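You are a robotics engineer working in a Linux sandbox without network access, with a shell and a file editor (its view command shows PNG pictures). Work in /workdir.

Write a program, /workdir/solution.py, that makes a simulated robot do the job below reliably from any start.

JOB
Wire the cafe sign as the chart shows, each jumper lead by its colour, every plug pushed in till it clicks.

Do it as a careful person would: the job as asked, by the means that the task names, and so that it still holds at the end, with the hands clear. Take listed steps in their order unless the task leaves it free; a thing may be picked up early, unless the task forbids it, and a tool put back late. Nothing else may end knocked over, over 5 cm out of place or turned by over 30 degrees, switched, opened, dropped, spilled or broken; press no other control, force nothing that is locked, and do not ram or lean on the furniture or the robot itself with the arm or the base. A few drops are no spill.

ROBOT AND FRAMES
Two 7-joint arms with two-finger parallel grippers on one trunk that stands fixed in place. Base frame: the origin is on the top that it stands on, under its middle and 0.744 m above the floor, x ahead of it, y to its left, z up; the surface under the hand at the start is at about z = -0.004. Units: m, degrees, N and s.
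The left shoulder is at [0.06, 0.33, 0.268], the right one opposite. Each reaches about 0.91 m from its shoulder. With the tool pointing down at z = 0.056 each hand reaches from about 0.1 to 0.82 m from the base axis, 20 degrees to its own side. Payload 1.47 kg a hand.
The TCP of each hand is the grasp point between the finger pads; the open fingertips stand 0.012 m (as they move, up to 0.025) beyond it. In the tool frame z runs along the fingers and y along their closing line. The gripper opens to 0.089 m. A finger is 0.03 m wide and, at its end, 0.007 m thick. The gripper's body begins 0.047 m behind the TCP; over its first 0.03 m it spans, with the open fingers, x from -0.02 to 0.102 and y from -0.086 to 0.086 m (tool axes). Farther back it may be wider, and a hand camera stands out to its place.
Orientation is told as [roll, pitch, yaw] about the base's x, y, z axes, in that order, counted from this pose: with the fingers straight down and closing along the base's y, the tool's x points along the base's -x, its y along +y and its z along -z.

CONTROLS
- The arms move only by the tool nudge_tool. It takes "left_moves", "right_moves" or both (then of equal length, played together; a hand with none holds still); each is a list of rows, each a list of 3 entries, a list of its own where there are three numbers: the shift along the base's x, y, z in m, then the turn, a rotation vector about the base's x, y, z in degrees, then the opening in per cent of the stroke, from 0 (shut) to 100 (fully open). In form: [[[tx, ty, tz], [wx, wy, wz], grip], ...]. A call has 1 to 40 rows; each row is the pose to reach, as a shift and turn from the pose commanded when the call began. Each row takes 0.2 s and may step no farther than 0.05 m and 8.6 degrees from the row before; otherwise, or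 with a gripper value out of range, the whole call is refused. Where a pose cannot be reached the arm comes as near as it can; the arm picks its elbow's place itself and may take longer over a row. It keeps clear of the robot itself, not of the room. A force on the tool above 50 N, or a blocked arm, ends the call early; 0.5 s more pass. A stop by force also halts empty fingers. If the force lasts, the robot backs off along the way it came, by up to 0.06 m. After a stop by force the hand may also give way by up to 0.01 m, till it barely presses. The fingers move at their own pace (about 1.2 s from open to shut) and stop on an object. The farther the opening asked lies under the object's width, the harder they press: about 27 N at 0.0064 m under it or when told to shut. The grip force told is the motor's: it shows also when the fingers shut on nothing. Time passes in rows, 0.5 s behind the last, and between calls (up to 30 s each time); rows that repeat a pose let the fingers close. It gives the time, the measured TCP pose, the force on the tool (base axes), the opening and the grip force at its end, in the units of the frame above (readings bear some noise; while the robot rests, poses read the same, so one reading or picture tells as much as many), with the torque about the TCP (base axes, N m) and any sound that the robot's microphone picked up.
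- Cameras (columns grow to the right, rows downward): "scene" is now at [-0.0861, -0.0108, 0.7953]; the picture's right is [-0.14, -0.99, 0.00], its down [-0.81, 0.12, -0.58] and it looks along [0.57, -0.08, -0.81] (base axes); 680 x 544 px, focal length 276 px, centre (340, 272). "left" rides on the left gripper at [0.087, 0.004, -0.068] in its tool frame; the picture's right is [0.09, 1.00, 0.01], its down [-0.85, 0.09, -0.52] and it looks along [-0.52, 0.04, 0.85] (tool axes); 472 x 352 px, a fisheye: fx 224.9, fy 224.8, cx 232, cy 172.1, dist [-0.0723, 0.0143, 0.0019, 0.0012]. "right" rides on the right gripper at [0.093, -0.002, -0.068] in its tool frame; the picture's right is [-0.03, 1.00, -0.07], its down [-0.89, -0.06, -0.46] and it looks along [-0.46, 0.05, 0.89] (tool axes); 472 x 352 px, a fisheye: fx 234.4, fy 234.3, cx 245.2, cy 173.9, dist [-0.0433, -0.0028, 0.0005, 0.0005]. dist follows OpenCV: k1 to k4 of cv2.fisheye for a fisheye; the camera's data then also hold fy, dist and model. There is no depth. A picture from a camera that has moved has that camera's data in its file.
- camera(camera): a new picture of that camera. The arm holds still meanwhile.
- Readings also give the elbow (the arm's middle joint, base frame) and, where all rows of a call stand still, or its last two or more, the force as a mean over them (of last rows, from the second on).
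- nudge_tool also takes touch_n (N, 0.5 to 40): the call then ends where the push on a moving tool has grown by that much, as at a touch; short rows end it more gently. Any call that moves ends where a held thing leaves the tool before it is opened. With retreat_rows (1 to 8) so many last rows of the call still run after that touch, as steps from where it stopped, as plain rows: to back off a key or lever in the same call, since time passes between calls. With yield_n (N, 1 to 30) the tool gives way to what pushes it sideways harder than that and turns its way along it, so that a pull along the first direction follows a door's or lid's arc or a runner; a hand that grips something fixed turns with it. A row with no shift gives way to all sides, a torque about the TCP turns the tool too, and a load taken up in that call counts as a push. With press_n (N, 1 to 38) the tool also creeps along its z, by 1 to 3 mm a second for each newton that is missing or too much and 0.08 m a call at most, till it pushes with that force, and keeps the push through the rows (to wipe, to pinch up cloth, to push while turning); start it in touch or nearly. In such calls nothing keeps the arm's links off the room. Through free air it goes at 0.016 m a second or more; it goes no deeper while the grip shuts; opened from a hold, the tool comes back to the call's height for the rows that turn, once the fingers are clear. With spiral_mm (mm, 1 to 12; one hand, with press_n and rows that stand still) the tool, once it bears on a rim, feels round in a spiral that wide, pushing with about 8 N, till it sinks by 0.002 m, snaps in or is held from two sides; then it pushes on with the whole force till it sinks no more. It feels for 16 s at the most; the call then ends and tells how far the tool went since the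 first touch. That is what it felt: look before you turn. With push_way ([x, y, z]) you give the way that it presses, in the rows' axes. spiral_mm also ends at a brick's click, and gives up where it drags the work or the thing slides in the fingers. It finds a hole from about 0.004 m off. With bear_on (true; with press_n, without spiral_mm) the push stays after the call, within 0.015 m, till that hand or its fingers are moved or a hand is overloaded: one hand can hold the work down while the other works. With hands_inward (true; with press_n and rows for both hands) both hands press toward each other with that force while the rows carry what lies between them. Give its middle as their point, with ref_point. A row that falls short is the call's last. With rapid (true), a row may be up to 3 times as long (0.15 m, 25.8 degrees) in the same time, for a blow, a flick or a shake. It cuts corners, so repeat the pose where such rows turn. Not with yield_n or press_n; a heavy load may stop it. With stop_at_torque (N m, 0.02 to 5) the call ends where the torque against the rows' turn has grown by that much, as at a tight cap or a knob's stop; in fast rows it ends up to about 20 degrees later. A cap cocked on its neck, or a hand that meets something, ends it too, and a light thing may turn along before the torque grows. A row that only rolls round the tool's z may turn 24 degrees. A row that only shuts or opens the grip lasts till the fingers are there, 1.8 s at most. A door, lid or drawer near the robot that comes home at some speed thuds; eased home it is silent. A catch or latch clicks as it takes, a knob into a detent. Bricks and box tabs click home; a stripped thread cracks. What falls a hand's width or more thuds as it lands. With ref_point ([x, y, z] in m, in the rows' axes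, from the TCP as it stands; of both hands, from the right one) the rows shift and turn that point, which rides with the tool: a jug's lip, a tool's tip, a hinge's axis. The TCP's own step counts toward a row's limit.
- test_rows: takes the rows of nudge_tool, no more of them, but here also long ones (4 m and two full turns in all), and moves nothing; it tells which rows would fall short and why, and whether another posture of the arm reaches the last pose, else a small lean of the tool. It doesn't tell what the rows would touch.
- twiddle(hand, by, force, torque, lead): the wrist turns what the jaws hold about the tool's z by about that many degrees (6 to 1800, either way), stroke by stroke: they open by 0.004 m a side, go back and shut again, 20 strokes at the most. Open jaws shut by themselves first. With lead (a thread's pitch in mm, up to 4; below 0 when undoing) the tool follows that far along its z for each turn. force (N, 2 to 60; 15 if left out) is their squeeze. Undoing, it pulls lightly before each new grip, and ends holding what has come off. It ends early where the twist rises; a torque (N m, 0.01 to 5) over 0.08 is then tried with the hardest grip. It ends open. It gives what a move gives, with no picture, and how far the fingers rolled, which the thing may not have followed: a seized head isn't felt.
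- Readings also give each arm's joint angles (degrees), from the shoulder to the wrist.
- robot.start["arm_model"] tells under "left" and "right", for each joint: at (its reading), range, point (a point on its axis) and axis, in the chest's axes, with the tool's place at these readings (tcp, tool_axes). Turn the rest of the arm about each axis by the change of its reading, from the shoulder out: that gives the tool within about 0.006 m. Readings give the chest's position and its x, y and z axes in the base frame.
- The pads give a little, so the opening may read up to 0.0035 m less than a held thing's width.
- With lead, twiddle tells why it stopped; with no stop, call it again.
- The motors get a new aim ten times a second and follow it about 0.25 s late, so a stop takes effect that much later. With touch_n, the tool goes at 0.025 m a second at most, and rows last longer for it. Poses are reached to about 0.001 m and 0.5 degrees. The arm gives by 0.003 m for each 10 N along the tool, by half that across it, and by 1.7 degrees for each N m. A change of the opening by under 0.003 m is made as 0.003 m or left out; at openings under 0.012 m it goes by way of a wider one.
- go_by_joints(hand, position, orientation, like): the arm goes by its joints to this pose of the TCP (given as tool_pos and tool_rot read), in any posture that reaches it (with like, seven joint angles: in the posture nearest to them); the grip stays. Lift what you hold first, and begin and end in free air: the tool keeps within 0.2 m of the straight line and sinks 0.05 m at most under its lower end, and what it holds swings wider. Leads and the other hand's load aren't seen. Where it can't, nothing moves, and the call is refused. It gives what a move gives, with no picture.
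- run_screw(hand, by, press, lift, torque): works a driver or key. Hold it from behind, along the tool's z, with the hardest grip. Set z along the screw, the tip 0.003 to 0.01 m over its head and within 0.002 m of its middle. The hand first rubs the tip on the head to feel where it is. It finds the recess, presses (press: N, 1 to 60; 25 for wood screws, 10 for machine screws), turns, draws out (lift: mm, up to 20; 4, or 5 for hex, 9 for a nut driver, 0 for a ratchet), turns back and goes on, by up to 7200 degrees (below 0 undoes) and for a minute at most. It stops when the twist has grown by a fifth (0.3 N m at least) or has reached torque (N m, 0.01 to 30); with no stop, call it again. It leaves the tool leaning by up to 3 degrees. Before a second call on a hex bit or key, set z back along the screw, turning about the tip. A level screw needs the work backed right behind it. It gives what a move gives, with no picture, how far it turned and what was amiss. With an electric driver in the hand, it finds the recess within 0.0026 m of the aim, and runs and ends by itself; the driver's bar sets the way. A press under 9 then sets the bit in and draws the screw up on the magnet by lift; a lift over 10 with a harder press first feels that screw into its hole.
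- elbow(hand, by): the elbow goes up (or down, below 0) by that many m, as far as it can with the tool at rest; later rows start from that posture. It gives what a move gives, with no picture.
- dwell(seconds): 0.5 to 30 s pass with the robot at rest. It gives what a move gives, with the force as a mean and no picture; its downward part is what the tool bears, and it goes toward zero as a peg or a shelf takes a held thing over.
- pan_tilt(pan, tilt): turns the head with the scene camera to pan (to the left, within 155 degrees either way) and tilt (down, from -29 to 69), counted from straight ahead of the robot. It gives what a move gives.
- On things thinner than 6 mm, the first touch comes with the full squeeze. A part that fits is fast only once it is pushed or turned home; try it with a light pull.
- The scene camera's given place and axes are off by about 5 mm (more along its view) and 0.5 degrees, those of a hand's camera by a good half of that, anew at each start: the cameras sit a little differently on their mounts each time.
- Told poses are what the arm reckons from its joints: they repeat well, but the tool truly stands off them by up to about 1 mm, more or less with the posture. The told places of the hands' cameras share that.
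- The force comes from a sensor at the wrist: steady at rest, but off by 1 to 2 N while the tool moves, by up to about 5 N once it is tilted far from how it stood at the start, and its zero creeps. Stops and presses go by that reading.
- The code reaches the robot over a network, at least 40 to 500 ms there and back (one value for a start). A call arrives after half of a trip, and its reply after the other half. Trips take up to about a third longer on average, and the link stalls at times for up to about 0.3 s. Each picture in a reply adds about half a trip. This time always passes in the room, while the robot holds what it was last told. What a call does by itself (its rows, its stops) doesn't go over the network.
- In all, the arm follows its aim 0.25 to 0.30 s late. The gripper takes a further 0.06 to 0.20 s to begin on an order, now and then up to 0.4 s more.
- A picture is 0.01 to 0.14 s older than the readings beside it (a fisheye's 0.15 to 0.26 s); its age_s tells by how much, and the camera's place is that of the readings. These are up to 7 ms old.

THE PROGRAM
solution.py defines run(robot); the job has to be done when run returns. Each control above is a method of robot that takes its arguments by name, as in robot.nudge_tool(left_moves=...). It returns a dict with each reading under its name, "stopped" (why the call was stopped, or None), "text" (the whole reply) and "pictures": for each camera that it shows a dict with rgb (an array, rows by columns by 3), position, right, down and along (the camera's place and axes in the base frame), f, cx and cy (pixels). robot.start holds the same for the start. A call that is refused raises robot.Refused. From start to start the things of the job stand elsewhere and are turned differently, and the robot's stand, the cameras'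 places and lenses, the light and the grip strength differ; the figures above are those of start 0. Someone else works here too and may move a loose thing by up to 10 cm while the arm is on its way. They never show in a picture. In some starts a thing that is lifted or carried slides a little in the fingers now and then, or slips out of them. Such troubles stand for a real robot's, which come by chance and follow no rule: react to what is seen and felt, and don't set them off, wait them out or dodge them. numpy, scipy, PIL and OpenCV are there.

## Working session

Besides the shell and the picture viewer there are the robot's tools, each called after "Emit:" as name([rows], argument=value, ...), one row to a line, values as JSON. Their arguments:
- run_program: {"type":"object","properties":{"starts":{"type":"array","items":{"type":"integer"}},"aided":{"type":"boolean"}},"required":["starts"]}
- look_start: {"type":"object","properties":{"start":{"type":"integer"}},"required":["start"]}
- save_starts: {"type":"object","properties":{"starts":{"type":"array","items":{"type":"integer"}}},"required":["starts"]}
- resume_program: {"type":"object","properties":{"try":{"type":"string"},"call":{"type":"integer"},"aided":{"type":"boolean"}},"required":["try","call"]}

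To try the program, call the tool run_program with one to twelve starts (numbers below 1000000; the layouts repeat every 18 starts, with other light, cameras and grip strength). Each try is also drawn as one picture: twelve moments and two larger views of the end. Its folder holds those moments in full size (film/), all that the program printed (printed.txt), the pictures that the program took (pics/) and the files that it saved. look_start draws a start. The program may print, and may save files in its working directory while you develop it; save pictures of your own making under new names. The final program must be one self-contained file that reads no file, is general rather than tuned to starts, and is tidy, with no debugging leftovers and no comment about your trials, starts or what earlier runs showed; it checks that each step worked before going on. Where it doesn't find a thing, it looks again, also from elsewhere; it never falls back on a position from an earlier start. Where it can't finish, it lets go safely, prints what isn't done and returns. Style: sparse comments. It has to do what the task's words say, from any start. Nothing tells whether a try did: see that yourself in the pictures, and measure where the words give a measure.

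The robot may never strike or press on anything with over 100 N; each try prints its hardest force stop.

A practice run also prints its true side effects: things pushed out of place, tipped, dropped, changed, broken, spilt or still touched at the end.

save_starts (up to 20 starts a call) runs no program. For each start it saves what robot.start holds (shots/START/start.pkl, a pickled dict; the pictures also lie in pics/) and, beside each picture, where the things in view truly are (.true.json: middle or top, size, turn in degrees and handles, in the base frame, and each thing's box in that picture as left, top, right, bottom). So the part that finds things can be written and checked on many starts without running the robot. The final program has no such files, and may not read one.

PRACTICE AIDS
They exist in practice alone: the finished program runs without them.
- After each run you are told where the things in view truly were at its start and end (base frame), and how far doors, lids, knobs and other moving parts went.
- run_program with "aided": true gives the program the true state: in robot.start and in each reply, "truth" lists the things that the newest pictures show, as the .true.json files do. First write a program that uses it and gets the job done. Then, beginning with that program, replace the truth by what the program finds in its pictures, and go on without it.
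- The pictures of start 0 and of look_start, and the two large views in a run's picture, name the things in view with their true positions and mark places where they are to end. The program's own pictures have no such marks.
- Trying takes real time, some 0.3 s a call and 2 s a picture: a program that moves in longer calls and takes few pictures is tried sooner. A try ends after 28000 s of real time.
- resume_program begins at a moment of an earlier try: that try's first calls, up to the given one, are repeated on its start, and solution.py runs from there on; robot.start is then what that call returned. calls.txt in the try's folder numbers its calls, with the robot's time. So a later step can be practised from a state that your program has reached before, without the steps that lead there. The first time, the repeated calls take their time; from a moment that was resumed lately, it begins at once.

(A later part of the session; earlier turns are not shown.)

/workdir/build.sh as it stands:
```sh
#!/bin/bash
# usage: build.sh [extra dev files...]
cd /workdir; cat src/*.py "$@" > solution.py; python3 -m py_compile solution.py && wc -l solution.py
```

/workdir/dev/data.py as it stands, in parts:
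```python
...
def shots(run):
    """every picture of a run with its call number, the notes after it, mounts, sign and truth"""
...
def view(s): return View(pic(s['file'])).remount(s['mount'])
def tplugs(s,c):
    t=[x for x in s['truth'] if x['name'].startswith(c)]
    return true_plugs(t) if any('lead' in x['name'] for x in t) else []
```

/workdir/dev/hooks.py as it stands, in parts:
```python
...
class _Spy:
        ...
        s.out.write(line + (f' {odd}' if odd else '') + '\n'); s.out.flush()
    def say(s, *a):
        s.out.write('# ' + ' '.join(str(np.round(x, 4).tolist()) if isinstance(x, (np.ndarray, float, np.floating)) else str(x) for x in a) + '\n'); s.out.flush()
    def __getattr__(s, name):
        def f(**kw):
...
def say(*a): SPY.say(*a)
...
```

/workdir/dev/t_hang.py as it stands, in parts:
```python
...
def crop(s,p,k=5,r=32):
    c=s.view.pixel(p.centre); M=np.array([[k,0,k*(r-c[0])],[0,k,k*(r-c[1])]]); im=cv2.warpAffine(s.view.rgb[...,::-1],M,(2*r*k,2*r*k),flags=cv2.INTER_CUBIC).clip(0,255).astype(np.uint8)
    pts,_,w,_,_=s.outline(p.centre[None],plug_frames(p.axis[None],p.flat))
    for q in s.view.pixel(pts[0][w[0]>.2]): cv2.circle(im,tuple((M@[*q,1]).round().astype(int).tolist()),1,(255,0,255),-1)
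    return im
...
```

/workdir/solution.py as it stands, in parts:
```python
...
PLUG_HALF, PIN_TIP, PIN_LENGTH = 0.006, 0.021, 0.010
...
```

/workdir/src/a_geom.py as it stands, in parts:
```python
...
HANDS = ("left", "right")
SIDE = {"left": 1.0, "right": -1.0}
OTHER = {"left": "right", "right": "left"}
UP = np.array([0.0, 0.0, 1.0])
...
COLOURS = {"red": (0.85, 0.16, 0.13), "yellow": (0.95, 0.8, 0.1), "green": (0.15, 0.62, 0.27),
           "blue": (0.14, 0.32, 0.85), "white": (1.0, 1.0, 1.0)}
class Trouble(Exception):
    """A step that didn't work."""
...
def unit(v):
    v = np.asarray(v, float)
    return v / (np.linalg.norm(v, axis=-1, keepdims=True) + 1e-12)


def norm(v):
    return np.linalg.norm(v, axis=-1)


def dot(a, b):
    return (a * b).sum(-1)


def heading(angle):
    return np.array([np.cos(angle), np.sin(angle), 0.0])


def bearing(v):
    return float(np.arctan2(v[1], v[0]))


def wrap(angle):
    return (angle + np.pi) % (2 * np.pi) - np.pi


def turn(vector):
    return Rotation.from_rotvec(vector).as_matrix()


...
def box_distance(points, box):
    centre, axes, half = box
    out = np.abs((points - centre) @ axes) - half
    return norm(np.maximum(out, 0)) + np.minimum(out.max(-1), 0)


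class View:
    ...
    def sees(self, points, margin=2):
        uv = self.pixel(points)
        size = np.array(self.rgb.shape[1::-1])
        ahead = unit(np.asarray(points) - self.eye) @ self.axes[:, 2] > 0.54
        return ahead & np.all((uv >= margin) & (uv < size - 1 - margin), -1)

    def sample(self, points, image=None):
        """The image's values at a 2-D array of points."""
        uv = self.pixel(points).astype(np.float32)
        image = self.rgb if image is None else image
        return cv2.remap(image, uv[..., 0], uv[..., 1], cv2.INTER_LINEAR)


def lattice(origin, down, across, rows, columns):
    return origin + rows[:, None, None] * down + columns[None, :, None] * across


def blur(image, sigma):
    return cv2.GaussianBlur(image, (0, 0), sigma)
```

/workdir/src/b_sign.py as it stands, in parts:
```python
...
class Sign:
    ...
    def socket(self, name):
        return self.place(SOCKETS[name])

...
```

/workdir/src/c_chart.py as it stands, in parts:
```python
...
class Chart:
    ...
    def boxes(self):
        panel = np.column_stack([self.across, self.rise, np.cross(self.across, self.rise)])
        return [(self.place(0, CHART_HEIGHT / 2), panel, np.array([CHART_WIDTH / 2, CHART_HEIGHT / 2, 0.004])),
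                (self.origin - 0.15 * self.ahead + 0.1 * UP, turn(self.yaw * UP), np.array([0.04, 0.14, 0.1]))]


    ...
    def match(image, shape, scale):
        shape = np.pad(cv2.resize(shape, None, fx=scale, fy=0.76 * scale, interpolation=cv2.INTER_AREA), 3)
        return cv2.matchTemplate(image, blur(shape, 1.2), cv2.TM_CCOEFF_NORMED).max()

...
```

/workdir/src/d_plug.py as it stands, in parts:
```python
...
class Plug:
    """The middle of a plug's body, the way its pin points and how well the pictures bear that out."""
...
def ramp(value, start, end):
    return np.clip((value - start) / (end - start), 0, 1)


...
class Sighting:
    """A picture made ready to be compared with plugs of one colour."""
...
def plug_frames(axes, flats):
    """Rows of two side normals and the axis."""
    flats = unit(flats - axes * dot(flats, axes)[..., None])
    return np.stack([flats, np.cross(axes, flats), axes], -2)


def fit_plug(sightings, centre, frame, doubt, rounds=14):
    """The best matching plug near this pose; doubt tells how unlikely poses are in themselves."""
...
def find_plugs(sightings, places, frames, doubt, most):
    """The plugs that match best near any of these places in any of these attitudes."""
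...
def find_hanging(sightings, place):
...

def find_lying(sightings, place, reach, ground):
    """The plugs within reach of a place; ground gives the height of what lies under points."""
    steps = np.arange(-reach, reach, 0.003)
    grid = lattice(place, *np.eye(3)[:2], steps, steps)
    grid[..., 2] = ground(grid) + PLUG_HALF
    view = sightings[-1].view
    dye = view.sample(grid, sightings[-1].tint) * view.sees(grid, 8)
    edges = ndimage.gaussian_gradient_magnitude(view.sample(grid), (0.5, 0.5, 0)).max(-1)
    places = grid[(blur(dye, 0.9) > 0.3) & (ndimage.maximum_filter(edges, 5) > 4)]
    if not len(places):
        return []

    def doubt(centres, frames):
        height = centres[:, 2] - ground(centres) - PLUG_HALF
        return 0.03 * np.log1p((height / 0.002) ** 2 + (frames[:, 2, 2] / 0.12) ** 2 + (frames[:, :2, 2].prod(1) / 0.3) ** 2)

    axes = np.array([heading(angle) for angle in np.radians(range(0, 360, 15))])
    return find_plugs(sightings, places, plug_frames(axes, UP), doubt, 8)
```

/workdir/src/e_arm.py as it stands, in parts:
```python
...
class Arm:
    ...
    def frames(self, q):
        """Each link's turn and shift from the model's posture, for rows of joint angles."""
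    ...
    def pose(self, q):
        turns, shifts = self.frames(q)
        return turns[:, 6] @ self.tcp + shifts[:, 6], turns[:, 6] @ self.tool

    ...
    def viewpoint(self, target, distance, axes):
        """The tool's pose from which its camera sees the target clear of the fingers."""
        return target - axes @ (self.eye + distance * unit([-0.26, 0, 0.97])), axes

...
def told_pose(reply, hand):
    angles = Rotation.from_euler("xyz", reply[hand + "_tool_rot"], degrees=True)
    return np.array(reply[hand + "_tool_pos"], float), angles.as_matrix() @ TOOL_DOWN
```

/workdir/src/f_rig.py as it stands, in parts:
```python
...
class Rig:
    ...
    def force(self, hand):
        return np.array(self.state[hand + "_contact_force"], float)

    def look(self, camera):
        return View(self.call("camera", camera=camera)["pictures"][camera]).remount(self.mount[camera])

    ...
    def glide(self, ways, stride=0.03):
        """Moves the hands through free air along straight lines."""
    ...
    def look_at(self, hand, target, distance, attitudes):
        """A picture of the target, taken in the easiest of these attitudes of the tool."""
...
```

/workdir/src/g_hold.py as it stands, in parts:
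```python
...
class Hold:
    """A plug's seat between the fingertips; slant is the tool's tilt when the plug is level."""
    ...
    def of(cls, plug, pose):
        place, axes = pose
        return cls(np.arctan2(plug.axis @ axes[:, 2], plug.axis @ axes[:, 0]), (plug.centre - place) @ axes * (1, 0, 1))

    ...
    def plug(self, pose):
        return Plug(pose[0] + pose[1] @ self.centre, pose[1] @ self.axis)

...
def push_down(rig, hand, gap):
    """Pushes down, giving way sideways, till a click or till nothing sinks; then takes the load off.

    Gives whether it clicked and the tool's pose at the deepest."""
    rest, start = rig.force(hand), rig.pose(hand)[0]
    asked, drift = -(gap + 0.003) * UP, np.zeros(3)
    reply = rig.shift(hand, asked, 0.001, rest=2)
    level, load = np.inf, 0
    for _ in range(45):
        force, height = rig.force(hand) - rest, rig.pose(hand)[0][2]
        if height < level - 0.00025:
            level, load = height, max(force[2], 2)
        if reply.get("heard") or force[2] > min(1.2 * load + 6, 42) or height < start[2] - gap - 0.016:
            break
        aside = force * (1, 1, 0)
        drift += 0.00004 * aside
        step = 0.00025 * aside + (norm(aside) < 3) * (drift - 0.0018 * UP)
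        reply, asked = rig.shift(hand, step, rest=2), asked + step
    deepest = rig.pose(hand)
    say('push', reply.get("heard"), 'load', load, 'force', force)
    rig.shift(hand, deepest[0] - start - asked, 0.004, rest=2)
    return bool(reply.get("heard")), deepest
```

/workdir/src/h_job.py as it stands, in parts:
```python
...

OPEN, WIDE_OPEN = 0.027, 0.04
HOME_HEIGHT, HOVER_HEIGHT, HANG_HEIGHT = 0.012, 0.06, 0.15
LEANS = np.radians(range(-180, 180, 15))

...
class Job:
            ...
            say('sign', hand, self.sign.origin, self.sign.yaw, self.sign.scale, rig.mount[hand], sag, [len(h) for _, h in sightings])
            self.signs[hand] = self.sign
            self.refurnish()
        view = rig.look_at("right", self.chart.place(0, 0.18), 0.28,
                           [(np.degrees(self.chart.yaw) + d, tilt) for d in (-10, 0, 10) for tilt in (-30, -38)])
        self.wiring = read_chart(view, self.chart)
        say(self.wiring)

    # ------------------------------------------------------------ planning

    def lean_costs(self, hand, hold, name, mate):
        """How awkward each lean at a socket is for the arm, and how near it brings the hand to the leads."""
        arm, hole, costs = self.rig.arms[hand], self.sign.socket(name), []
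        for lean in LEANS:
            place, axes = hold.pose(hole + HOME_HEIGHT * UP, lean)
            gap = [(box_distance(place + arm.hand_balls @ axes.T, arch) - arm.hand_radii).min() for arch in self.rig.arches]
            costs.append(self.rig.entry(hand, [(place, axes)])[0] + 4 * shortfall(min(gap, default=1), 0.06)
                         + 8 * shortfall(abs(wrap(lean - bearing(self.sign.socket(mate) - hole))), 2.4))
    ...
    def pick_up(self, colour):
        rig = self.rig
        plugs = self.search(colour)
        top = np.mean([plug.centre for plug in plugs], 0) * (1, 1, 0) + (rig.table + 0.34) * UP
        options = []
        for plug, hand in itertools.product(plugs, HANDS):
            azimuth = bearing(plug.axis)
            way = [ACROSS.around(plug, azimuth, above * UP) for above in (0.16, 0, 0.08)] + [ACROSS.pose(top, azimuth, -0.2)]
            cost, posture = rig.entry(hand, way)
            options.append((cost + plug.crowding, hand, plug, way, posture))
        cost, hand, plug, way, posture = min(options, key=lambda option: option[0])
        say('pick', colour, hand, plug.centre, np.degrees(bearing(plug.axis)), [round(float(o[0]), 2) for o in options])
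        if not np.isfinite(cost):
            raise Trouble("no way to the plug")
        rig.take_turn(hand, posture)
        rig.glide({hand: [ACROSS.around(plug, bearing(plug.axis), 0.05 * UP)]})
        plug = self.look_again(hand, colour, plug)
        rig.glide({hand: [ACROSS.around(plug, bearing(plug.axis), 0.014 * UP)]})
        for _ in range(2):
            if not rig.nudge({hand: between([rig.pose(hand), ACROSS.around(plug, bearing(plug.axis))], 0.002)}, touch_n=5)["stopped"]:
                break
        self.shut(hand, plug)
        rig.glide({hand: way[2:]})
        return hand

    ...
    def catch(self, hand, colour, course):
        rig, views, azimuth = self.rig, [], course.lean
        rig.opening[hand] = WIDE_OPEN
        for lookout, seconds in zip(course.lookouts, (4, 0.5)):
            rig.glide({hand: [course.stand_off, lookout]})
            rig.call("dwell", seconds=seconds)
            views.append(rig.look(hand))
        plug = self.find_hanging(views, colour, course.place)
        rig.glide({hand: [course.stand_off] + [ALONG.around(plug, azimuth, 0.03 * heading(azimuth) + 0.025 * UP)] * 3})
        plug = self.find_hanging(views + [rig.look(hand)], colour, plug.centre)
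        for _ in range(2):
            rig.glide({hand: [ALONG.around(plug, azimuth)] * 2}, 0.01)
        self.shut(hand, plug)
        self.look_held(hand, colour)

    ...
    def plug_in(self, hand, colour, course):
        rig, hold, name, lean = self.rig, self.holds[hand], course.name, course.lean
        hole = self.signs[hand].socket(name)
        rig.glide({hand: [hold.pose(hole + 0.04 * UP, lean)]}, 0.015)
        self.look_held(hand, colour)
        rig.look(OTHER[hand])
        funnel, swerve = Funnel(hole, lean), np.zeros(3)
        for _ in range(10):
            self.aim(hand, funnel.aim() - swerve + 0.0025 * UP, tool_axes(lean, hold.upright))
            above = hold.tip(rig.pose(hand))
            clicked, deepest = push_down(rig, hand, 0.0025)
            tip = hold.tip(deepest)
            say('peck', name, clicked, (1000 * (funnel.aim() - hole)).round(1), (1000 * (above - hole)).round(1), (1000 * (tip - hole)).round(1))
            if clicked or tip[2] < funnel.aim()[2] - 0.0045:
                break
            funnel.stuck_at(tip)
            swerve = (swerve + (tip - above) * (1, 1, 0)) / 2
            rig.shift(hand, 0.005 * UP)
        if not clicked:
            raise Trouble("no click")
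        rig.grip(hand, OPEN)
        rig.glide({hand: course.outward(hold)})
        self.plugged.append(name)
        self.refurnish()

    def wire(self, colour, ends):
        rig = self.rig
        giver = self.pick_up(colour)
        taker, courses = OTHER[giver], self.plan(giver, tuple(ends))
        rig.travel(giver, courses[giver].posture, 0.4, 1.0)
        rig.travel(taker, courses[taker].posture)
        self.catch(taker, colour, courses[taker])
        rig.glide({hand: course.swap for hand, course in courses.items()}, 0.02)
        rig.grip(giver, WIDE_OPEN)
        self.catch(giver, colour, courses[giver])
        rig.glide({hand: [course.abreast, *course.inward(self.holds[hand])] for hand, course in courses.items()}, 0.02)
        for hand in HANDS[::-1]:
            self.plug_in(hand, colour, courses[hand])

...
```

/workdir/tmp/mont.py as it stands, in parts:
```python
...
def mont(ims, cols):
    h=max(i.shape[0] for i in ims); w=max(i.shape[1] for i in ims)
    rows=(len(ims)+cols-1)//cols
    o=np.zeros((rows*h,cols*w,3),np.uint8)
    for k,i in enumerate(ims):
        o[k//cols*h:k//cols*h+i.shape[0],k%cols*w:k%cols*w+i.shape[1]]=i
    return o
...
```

View /workdir/tmp/a.png

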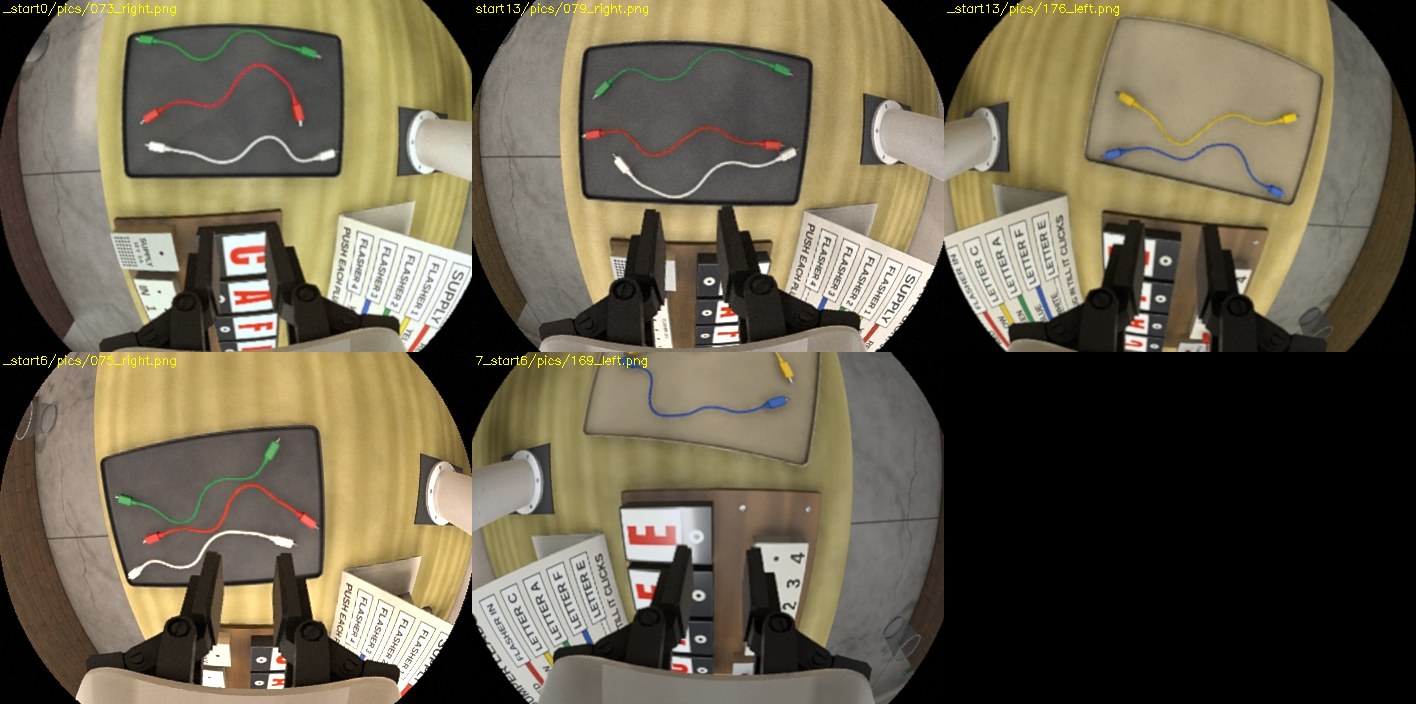

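```bash
cd /workdir && cat > dev/t_lie.py <<'E'
exec(open('/workdir/dev/t_hang.py').read().split("if __name__")[0])
ims=[]
for run in sys.argv[1:]:
    S=shots(run)
    for k,s in enumerate(S):
        if s['notes'] and s['notes'][0].startswith(('found','overview')):
            g=s['sign'].origin[2]-0.037-PLUG_HALF
            ground=lambda p: np.full(p.shape[:-1],g)
            v=view(s)
            for c in COLOURS:
                T=[p for p in tplugs(s,c) if p.centre[2]<g+0.02 and v.sees(p.centre,12) and abs(p.centre[1])>0.15 and p.centre[1]*SIDE[s['hand']]>0]
                if len(T)<2 or (run,c) in globals().setdefault('done',set()): continue
                done.add((run,c))
                t0=time.time(); sg=[Sighting(v,c)]
                P=find_lying(sg,np.array([0.44,SIDE[s['hand']]*0.38,0]),0.25,ground)
                o=[]
                for p in P[:4]:
                    t=min(T,key=lambda t:norm(t.centre-p.centre)); d=norm(t.centre-p.centre)
                    o.append(f"{p.score:.2f}"+(f"({1000*d:.1f},{np.degrees(wrap(bearing(p.axis)-bearing(t.axis))):.0f})" if d<0.02 else 'X'))
                print(run[-7:],c,*o,f'{time.time()-t0:.0f}s')
E
python3 dev/t_lie.py runs/017_* runs/014_start{1,10,11,12,2,3}
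```

```text
_start0 red 0.90(1.1,0) 0.89(1.0,0) 0.72X 0.71X 0s
_start0 green 0.82(1.3,-1) 0.82(1.3,1) 0.42X 0s
_start0 white 0.86(2.2,-1) 0.84(2.0,0) 0.73X 0.72X 3s
start13 red 0.92(2.8,0) 0.90(2.4,-1) 0.40X 0s
start13 green 0.82(2.2,-0) 0.78(2.7,-1) 0s
start13 white 0.91(2.2,-2) 0.81(3.2,-0) 0.59X 0.57X 3s
start13 yellow 0.77(1.5,1) 0.77(1.7,-1) 0.45X 0.42X 3s
start13 blue 0.84(3.0,-4) 0.81(1.9,1) 0s
_start6 red 0.90(0.5,0) 0.87(0.7,-0) 0.54X 0.53X 0s
_start6 green 0.88(0.5,0) 0.84(0.4,-0) 0s
_start6 white 0.86(2.9,-1) 0.75(1.2,-1) 0.59X 0.54X 2s
_start1 red 0.95(0.7,0) 0.94(0.3,-0) 0.84X 0.44X 1s
_start1 green 0.84(0.7,-0) 0.83(0.7,-0) 0s
_start1 white 0.89X 0.88(1.0,-0) 0.75(1.8,0) 0.61X 4s
_start1 yellow 0.77(1.0,0) 0.70(1.5,-0) 0.21X 0s
_start1 blue 0.82(1.3,0) 0.74(1.1,-2) 0s
start10 red 0.94(1.1,1) 0.91(1.1,-1) 0.54X 0.53X 1s
start10 green 0.83(1.0,1) 0.83(1.0,-1) 0s
start10 white 0.88(2.4,-0) 0.85X 0.83(1.2,0) 0.65X 3s
start10 yellow 0.84(0.5,-1) 0.84(0.6,1) 0.43X 0.39X 1s
start10 blue 0.93(0.7,-0) 0.89(0.8,1) 0s
start11 red 0.91(2.4,-0) 0.88(2.7,-0) 0.72X 1s
start11 green 0.86(2.0,1) 0.85(2.5,-1) 0s
start11 white 0.86(2.4,0) 0.83(3.2,0) 0.78X 0.67X 2s
start11 yellow 0.86(1.0,1) 0.86(1.0,1) 0.44X 0.42X 1s
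start11 blue 0.93(0.2,0) 0.93(0.9,-1) 0s
start12 red 0.92(1.9,0) 0.86(2.4,-0) 0.77X 0.34X 1s
start12 green 0.79(2.0,-0) 0.79(2.0,-0) 0s
start12 white 0.90(2.2,-0) 0.86(2.3,-0) 0.86X 0.84X 5s
start12 yellow 0.88(2.4,0) 0.84(2.4,0) 0.43X 0.41X 1s
start12 blue 0.89(2.7,1) 0.86(3.0,-3) 0s
_start2 red 0.90(1.8,1) 0.88(2.2,-0) 0.53X 0.46X 0s
_start2 green 0.78(1.0,-1) 0.78(1.3,-0) 0s
_start2 white 0.85(2.5,-0) 0.83(2.0,-0) 0.76X 0.73X 2s
_start2 yellow 0.80(0.8,-0) 0.77(1.0,-1) 1s
_start2 blue 0.84(0.9,4) 0.82(0.6,-2) 0s
_start3 red 0.90(0.8,-0) 0.88(1.0,-0) 0.35X 0s
_start3 green 0.81(0.9,-1) 0.78(0.9,-1) 0s
_start3 white 0.90(1.3,1) 0.86X 0.85(1.2,-2) 0.59X 2s
_start3 yellow 0.83(2.7,2) 0.79(2.4,1) 0.36X 0.34X 3s
_start3 blue 0.84(2.2,-1) 0.84(1.8,1) 0s
```

```bash
cd /workdir && cat > dev/t_held.py <<'E'
exec(open('/workdir/dev/t_hang.py').read().split("if __name__")[0])
ims=[]
for run in sys.argv[1:]:
    S=shots(run)
    for k,s in enumerate(S):
        m=s['notes'] and re.match(r'held (\w+) (\[.*?\]) (\S+) (\S+) (\[.*?\]) (\S+)',s['notes'][0])
        if m:
            c=m[1]; hold=Hold(float(m[6]),eval(m[5])); pose=told_pose(s['state'],s['hand']); due=hold.plug(pose); sg=[Sighting(view(s),c)]
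            t=min([t for t in s['truth'] if t['name']==c+' jumper plug'],key=lambda t:norm(t['centre']-due.centre))
            F=plug_frames(due.axis,pose[1][:,1])
            def doubt(centres,frames):
                off=(centres-due.centre)@F.T/(0.002,0.003,0.008); lean=frames[:,2]@F[:2].T/0.2
                return 0.02*(dot(off,off)+dot(lean,lean))
            p=max((fit_plug(sg,due.centre,turn(r*UP)@F,doubt) for r in (0,0.78)),key=lambda p:p.score)
            print(run[-7:],c,s['hand'][0],m[4],'true',(1000*F@(t['centre']-due.centre)).round(1),t['tilt'],'fit',(1000*F@(p.centre-due.centre)).round(1),np.degrees(F[:2]@p.axis).round(),f'{p.score:.2f}')
            ims.append(crop(sg[0],p,2,60))
cv2.imwrite('tmp/a.png',mont(ims,7))
E
python3 dev/t_held.py runs/017_*
```

```text
_start0 red l 0.0124 true [-0.2  1.   1. ] 4 fit [0.1 1.3 0.4] [-0. -0.] 0.59
_start0 red r 0.0124 true [ 0.2 -0.   0.1] 17 fit [ 0.6  2.7 -0.2] [-0.  6.] 0.66
_start0 red r 0.0124 true [ 0.6  0.7 -0.6] 17 fit [ 0.3  1.7 -0.3] [-1. 11.] 0.63
start13 red l 0.012 true [0.3 0.8 0. ] 2 fit [0.5 2.  0.2] [  0. -11.] 0.64
start13 red r 0.0172 true [0. 1. 3.] 3 fit [-0.4  2.1  2.7] [-4. -7.] 0.59
start13 red r 0.0172 true [0.  0.7 3.2] 4 fit [-0.4  3.5  4. ] [-3. -0.] 0.58
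start13 red l 0.012 true [0.5 0.5 0.1] 2 fit [ 0.5  2.4 -0.3] [-1. -2.] 0.63
start13 yellow r 0.012 true [-0.3 -0.9 -0. ] 2 fit [0.2 1.7 0.4] [1. 2.] 0.55
start13 yellow l 0.0124 true [0.3 2.2 1. ] 10 fit [0.4 2.7 0.2] [-1. -2.] 0.48
start13 yellow r 0.012 true [-0.  -0.4 -0.6] 2 fit [-0.2  2.7  0. ] [ 0. -6.] 0.57
start13 yellow l 0.012 true [0.9 1.9 1.6] 10 fit [0.8 2.4 0.9] [-0.  1.] 0.50
_start6 red l 0.018 true [ 0.3 -0.  -0. ] 1 fit [ 0.  -0.4 -0.4] [ 0. -2.] 0.81
_start6 red r 0.013 true [ 0.2 -0.8  1. ] 1 fit [0.3 0.7 1.8] [-0. -3.] 0.63
_start6 red r 0.013 true [ 0.7 -0.7  0.9] 1 fit [ 0.6 -0.3  2. ] [ 0. -1.] 0.55
_start6 red l 0.0173 true [0.1 0.8 0.4] 0 fit [ 0.3 -0.  -0. ] [-1. -0.] 0.79
_start6 yellow r 0.018 true [-0.  0. -0.] 4 fit [ 0.4 -0.8 -1. ] [1. 0.] 0.72
_start6 yellow l 0.018 true [-0.1  1.2  2. ] 12 fit [0.3 1.  1.5] [-3.  3.] 0.61
_start6 yellow r 0.0169 true [ 0.9  0.3 -1. ] 4 fit [-0.  -0.9 -1.9] [-1.  7.] 0.62
_start6 yellow l 0.018 true [0.1 1.3 0.9] 12 fit [-0.2  0.8  0.6] [-3.  4.] 0.70
```

View /workdir/tmp/a.png

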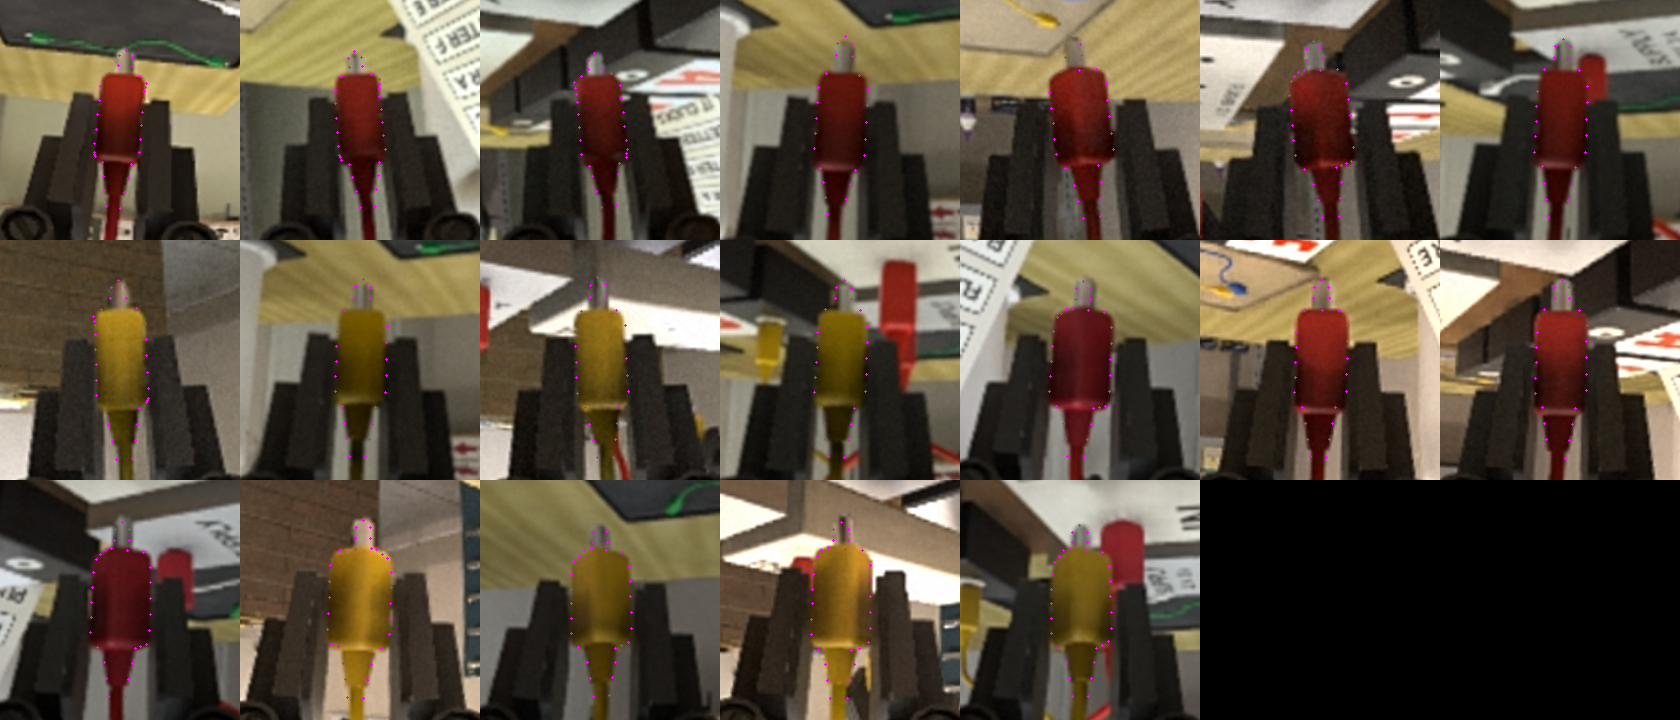

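```bash
cd /workdir && python3 - <<'E'
import re
def sub(f,a,b,n=1):
    s=open(f).read(); assert s.count(a)>=1,(f,a); open(f,'w').write(s.replace(a,b,n))
s=open('src/d_plug.py').read()
s=s[:s.index('def find_lying')]+'''def find_lying(sighting, place, reach, ground, screens=()):
    """The plugs within reach of a place that no screen hides; ground gives the height of what lies under points."""
    view, steps = sighting.view, np.arange(-reach, reach, 0.003)
    grid = lattice(place, *np.eye(3)[:2], steps, steps)
    grid[..., 2] = ground(grid) + PLUG_HALF
    dye = view.sample(grid, sighting.tint) * view.sees(grid, 8)
    edges = ndimage.gaussian_gradient_magnitude(view.sample(grid), (0.5, 0.5, 0)).max(-1)
    places = grid[(blur(dye, 0.9) > 0.3) & (ndimage.maximum_filter(edges, 5) > 4)]
    for screen in screens:
        places = places[box_distance(np.linspace(places, view.eye, 30), screen).min(0) > 0.012]
    if not len(places):
        return []

    def doubt(centres, frames):
        height = centres[:, 2] - ground(centres) - PLUG_HALF
        return 0.03 * np.log1p((height / 0.001) ** 2 + (frames[:, 2, 2] / 0.08) ** 2 + (frames[:, :2, 2].prod(1) / 0.3) ** 2)

    axes = np.array([heading(angle) for angle in np.radians(range(0, 360, 15))])
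    return find_plugs([sighting], places, plug_frames(axes, UP), doubt, 8)


def find_held(sighting, due, across):
    """The plug that is due between the fingers, as their own camera sees it."""
    frame = plug_frames(due.axis, across)

    def doubt(centres, frames):
        off, lean = (centres - due.centre) @ frame.T / (0.002, 0.0005, 0.008), frames[:, 2] @ frame[:2].T / (0.2, 0.04)
        return 0.02 * (dot(off, off) + dot(lean, lean))

    return max((fit_plug([sighting], due.centre + slid * due.axis, turn(roll * UP) @ frame, doubt)
                for roll in (0, 0.78) for slid in (-0.003, 0.004)), key=lambda plug: plug.score)


def crowding(view, plug):
    """How much else lies where the fingers come down beside a plug."""
    beside = np.concatenate([np.arange(-25, -10), np.arange(11, 26)]) / 1000
    patch = view.sample(lattice(plug.centre, plug.axis, np.cross(UP, plug.axis), np.arange(-11, 12) / 1000, beside))
    return ramp(norm(patch - np.median(patch, (0, 1))), 35, 80).mean()
'''
open('src/d_plug.py','w').write(s)
sub('src/e_arm.py','''        return target - axes @ (self.eye + distance * unit([-0.26, 0, 0.97])), axes''',
'''        return target - axes @ (self.eye + distance * self.sight @ unit([0, -0.3, 1])), axes''')
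f='src/h_job.py'
sub(f,'''    # ------------------------------------------------------------ planning
''','''    def ground(self, points):
        return np.full(points.shape[:-1], self.rig.table + TRAY_FLOOR)

    def lying(self, view, colour, place, reach):
        plugs = find_lying(Sighting(view, colour), place, reach, self.ground, self.sign.boxes() + self.chart.boxes())
        say('lying', colour, reach, [(p.centre.round(4).tolist(), round(float(p.score), 2)) for p in plugs[:4]])
        return [plug for plug in plugs if plug.score > 0.55]

    def search(self, colour):
        """The lead's plugs, each with how crowded it lies."""
        found = []
        for hand in sorted(HANDS, key=lambda hand: (hand == "left") != (colour in ("yellow", "blue"))):
            for y in (0.33, 0.47):
                place = np.array([0.44, SIDE[hand] * y, self.rig.table])
                view = self.rig.look_at(hand, place, 0.33, [(SIDE[hand] * azimuth, 15) for azimuth in (75, 90, 105)])
                found += [(plug, crowding(view, plug)) for plug in self.lying(view, colour, place, 0.27)
                          if all(norm(plug.centre - known.centre) > 0.015 for known, _ in found)]
                if len(found) > 1:
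                    break
            if found:
                return sorted(found, key=lambda item: -item[0].score)[:2]
        raise Trouble("the lead can't be found")

    def look_held(self, hand, colour):
        """Checks the plug's seat in the fingers."""
        pose = self.rig.pose(hand)
        due = self.holds[hand].plug(pose)
        plug = find_held(Sighting(self.rig.look(hand), colour), due, pose[1][:, 1])
        say('held', colour, hand, plug.centre, plug.axis, plug.score, 1000 * plug_frames(due.axis, pose[1][:, 1]) @ (plug.centre - due.centre))
        self.holds[hand] = Hold.of(plug, pose)

    # ------------------------------------------------------------ planning
''')
sub(f,'''OPEN, WIDE_OPEN = 0.027, 0.04
''','''OPEN, WIDE_OPEN = 0.027, 0.04
TRAY_FLOOR = 0.004
''')
sub(f,'''        plugs = self.search(colour)
        top = np.mean([plug.centre for plug in plugs], 0)''','''        found = self.search(colour)
        top = np.mean([plug.centre for plug, _ in found], 0)''')
sub(f,'for plug, hand in itertools.product(plugs, HANDS):','for (plug, crowded), hand in itertools.product(found, HANDS):')
sub(f,'cost + plug.crowding','cost + 20 * crowded')
sub(f,"[round(float(o[0]), 2) for o in options])","[round(float(o[0]), 2) for o in options], [round(float(c), 2) for _, c in found])")
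sub(f,'''        plug = self.look_again(hand, colour, plug)
''','''        plugs = self.lying(rig.look(hand), colour, plug.centre, 0.02)
        if not plugs:
            raise Trouble("the plug isn't there")
        plug = Plug(plugs[0].centre, plugs[0].axis * (1, 1, 0))
''')
sub(f,'''            views.append(rig.look(hand))
        plug = self.find_hanging(views, colour, course.place)
''','''            sightings.append(Sighting(rig.look(hand), colour))
        plug = find_hanging(sightings, course.place)
        say('hang', colour, 2, course.place, plug.centre, plug.axis, plug.score)
''')
sub(f,'''        plug = self.find_hanging(views + [rig.look(hand)], colour, plug.centre)
''','''        plug = find_hanging(sightings + [Sighting(rig.look(hand), colour)], plug.centre)
        say('hang', colour, 3, course.place, plug.centre, plug.axis, plug.score)
''')
sub(f,'rig, views, azimuth =','rig, sightings, azimuth =')
sub(f,'''        rig, hold, name, lean = self.rig, self.holds[hand], course.name, course.lean
        hole = self.signs[hand].socket(name)
        rig.glide({hand: [hold.pose(hole + 0.04 * UP, lean)]}, 0.015)
        self.look_held(hand, colour)
        rig.look(OTHER[hand])
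''','''        rig, name, lean = self.rig, course.name, course.lean
        hole = self.signs[hand].socket(name)
        rig.glide({hand: [self.holds[hand].pose(hole + 0.04 * UP, lean)]}, 0.015)
        self.look_held(hand, colour)
        hold = self.holds[hand]
''')
sub('src/g_hold.py','''        if reply.get("heard") or force[2] > min(1.2 * load + 6, 42) or height < start[2] - gap - 0.016:''',
'''        depth = start[2] - gap - height
        if reply.get("heard") or force[2] > min(1.2 * load + 6, 42 if depth > 0.0035 else 14) or depth > 0.016:''')
sub(f,'''    def wire(self, colour, ends):
''','''    def wire(self, colour, ends):
        say('colour', colour)
''')
sub('dev/hooks.py','''    def say(s, *a):
''','''    def say(s, *a):
        if a[0] == 'colour': s.colour = a[1]
''')
E
./build.sh dev/hooks.py
```

```text
1259 solution.py
```

Emit:
run_program(starts=[0,6,13,15], aided=true)

```text
start 0: the program ran to its end; ended at 237 s after 154 calls; force stops 0; side effects: jumper yellow b is still touched; picture: runs/018_start0/film.png
truly, at the start (base frame, m): red jumper lead middle [0.431, -0.412, 0.003]; red jumper plug middle [0.553, -0.383, 0.007], turned 114.0 degrees; red jumper plug middle [0.343, -0.374, 0.007], turned 13.0 degrees; yellow jumper lead middle [0.513, 0.329, 0.003]; yellow jumper plug middle [0.635, 0.301, 0.007], turned 74.0 degrees; yellow jumper plug middle [0.4, 0.375, 0.007], turned 62.0 degrees; green jumper lead middle [0.442, -0.482, 0.003]; green jumper plug middle [0.561, -0.504, 0.007], turned 71.0 degrees; green jumper plug middle [0.32, -0.467, 0.007], turned 74.0 degrees; blue jumper lead middle [0.481, 0.236, 0.003]; blue jumper plug middle [0.602, 0.267, 0.007], turned 104.0 degrees; blue jumper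 plug middle [0.36, 0.229, 0.007], turned 83.0 degrees; white jumper lead middle [0.42, -0.32, 0.003]; white jumper plug middle [0.547, -0.337, 0.007], turned 74.0 degrees; white jumper plug middle [0.299, -0.311, 0.007], turned 105.0 degrees; black parts tray middle [0.434, -0.399, 0.003], turned 87.0 degrees
truly, at the end (base frame, m): red jumper lead middle [0.583, -0.147, 0.12]; red jumper plug middle [0.555, -0.184, 0.054], turned 30.0 degrees; red jumper plug middle [0.578, -0.105, 0.056], turned 0.0 degrees; yellow jumper lead middle [0.511, 0.159, 0.326]; yellow jumper plug middle [0.512, 0.179, 0.196], turned 28.0 degrees; yellow jumper plug middle [0.475, 0.187, 0.424], turned 45.0 degrees; green jumper lead middle [0.442, -0.482, 0.003]; green jumper plug middle [0.561, -0.504, 0.007], turned 71.0 degrees; green jumper plug middle [0.32, -0.467, 0.007], turned 74.0 degrees; blue jumper lead middle [0.481, 0.236, 0.003]; blue jumper plug middle [0.602, 0.267, 0.007], turned 104.0 degrees; blue jumper plug middle [0.36, 0.229, 0.007], turned 83.0 degrees; white jumper lead middle [0.42, -0.32, 0.003]; white jumper plug middle [0.547, -0.337, 0.007], turned 74.0 degrees; white jumper plug middle [0.299, -0.311, 0.007], turned 105.0 degrees; black parts tray middle [0.434, -0.399, 0.003], turned 87.0 degrees
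ouble: the left arm can't go on: it found no way there; nothing moved

start 6: the program ran to its end; ended at 37 s after 26 calls; force stops 0; side effects: none; picture: runs/018_start6/film.png
truly, at the start (base frame, m): red jumper lead middle [0.471, -0.278, 0.003]; red jumper plug middle [0.589, -0.236, 0.007], turned 111.0 degrees; red jumper plug middle [0.359, -0.269, 0.007], turned 57.0 degrees; yellow jumper lead middle [0.432, 0.533, 0.003]; yellow jumper plug middle [0.523, 0.484, 0.007], turned 22.0 degrees; yellow jumper plug middle [0.308, 0.526, 0.007], turned 95.0 degrees; green jumper lead middle [0.515, -0.298, 0.003]; green jumper plug middle [0.632, -0.297, 0.007], turned 75.0 degrees; green jumper plug middle [0.413, -0.365, 0.007], turned 151.0 degrees; blue jumper lead middle [0.385, 0.431, 0.004]; blue jumper plug middle [0.508, 0.431, 0.007], turned 115.0 degrees; blue jumper plug middle [0.296, 0.504, 0.007], turned 58.0 degrees; white jumper lead middle [0.516, -0.216, 0.003]; white jumper plug middle [0.636, -0.169, 0.007], turned 127.0 degrees; white jumper plug middle [0.392, -0.237, 0.007], turned 75.0 degrees; black parts tray middle [0.502, -0.272, 0.004], turned 96.0 degrees
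truly, at the end (base frame, m): red jumper lead middle [0.471, -0.278, 0.003]; red jumper plug middle [0.589, -0.236, 0.007], turned 111.0 degrees; red jumper plug middle [0.359, -0.269, 0.007], turned 57.0 degrees; yellow jumper lead middle [0.432, 0.533, 0.003]; yellow jumper plug middle [0.523, 0.484, 0.007], turned 22.0 degrees; yellow jumper plug middle [0.308, 0.526, 0.007], turned 95.0 degrees; green jumper lead middle [0.515, -0.298, 0.003]; green jumper plug middle [0.632, -0.297, 0.007], turned 75.0 degrees; green jumper plug middle [0.413, -0.365, 0.007], turned 151.0 degrees; blue jumper lead middle [0.385, 0.431, 0.004]; blue jumper plug middle [0.508, 0.431, 0.007], turned 115.0 degrees; blue jumper plug middle [0.296, 0.504, 0.007], turned 58.0 degrees; white jumper lead middle [0.516, -0.216, 0.003]; white jumper plug middle [0.636, -0.169, 0.007], turned 127.0 degrees; white jumper plug middle [0.392, -0.237, 0.007], turned 75.0 degrees; cafe sign board middle [0.439, 0.119, 0.02], turned 91.0 degrees
an't get there")
<run_path>.Trouble: the right camera can't get there

start 13: the program ran to its end; ended at 956 s after 531 calls; force stops 0; side effects: jumper blue a is still touched; picture: runs/018_start13/film.png
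truly, at the start (base frame, m): red jumper lead middle [0.452, -0.31, 0.001]; red jumper plug middle [0.575, -0.326, 0.004], turned 93.0 degrees; red jumper plug middle [0.324, -0.3, 0.004], turned 86.0 degrees; yellow jumper lead middle [0.481, 0.349, 0.001]; yellow jumper plug middle [0.605, 0.373, 0.004], turned 112.0 degrees; yellow jumper plug middle [0.37, 0.379, 0.004], turned 58.0 degrees; green jumper lead middle [0.436, -0.413, 0.001]; green jumper plug middle [0.557, -0.389, 0.004], turned 127.0 degrees; green jumper plug middle [0.31, -0.409, 0.004], turned 72.0 degrees; blue jumper lead middle [0.483, 0.302, 0.001]; blue jumper plug middle [0.598, 0.259, 0.004], turned 72.0 degrees; blue jumper plug middle [0.354, 0.301, 0.004], turned 105.0 degrees; white jumper lead middle [0.423, -0.255, 0.001]; white jumper plug middle [0.535, -0.28, 0.004], turned 36.0 degrees; white jumper plug middle [0.298, -0.286, 0.004], turned 116.0 degrees; black parts tray middle [0.432, -0.331, 0.001], turned 85.0 degrees
truly, at the end (base frame, m): red jumper lead middle [0.51, -0.081, 0.111]; red jumper plug middle [0.492, -0.11, 0.051], turned -30.0 degrees; red jumper plug middle [0.52, -0.034, 0.051], turned -31.0 degrees; yellow jumper lead middle [0.471, -0.046, 0.105]; yellow jumper plug middle [0.523, 0.009, 0.05], turned 126.0 degrees; yellow jumper plug middle [0.419, -0.096, 0.052], turned 119.0 degrees; green jumper lead middle [0.471, 0.023, 0.113]; green jumper plug middle [0.424, -0.013, 0.051], turned 62.0 degrees; green jumper plug middle [0.526, 0.046, 0.051], turned 164.0 degrees; blue jumper lead middle [0.487, 0.077, 0.117]; blue jumper plug middle [0.525, 0.07, 0.064], turned 60.0 degrees; blue jumper plug middle [0.43, 0.07, 0.05], turned 115.0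 degrees; white jumper lead middle [0.424, -0.255, 0.001]; white jumper plug middle [0.298, -0.286, 0.004], turned 115.0 degrees; cafe sign board middle [0.455, 0.027, 0.016], turned 86.0 degrees; wiring chart middle [0.168, 0.025, 0.127], turned 88.0 degrees
in plug_in
    raise Trouble("no click")
<run_path>.Trouble: no click

start 15: the program ran to its end; ended at 746 s after 381 calls; force stops 0; side effects: jumper green b is still touched; picture: runs/018_start15/film.png
truly, at the start (base frame, m): red jumper lead middle [0.435, -0.444, -0.002]; red jumper plug middle [0.559, -0.456, 0.002], turned 90.0 degrees; red jumper plug middle [0.346, -0.38, 0.002], turned 28.0 degrees; yellow jumper lead middle [0.433, 0.357, -0.002]; yellow jumper plug middle [0.555, 0.336, 0.002], turned 71.0 degrees; yellow jumper plug middle [0.311, 0.324, 0.002], turned 126.0 degrees; green jumper lead middle [0.439, -0.482, -0.002]; green jumper plug middle [0.566, -0.496, 0.002], turned 86.0 degrees; green jumper plug middle [0.339, -0.429, 0.002], turned 28.0 degrees; blue jumper lead middle [0.47, 0.274, -0.002]; blue jumper plug middle [0.592, 0.261, 0.002], turned 65.0 degrees; blue jumper plug middle [0.343, 0.269, 0.002], turned 81.0 degrees; white jumper lead middle [0.46, -0.346, -0.002]; white jumper plug middle [0.58, -0.378, 0.002], turned 73.0 degrees; white jumper plug middle [0.354, -0.292, 0.002], turned 52.0 degrees; cafe sign board middle [0.502, -0.031, 0.014], turned 86.0 degrees
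truly, at the end (base frame, m): red jumper lead middle [0.548, -0.113, 0.115]; red jumper plug middle [0.538, -0.159, 0.048], turned 12.0 degrees; red jumper plug middle [0.568, -0.082, 0.049], turned -4.0 degrees; yellow jumper lead middle [0.521, -0.091, 0.1]; yellow jumper plug middle [0.572, -0.039, 0.05], turned 75.0 degrees; yellow jumper plug middle [0.464, -0.142, 0.049], turned 155.0 degrees; green jumper lead middle [0.531, -0.038, 0.123]; green jumper plug middle [0.472, -0.059, 0.05], turned -18.0 degrees; green jumper plug middle [0.577, -0.007, 0.061], turned -105.0 degrees; blue jumper lead middle [0.47, 0.274, -0.002]; blue jumper plug middle [0.592, 0.261, 0.002], turned 65.0 degrees; blue jumper plug middle [0.343, 0.269, 0.002], turned 81.0 degrees; white jumper lead middle [0.46, -0.346, -0.002]; white jumper plug middle [0.58, -0.378, 0.002], turned 73.0 degrees; white jumper plug middle [0.354, -0.292, 0.002], turned 52.0 degrees; cafe sign board middle [0.504, -0.019, 0.014], turned 85.0 degrees
in plug_in
    raise Trouble("no click")
<run_path>.Trouble: no click
```

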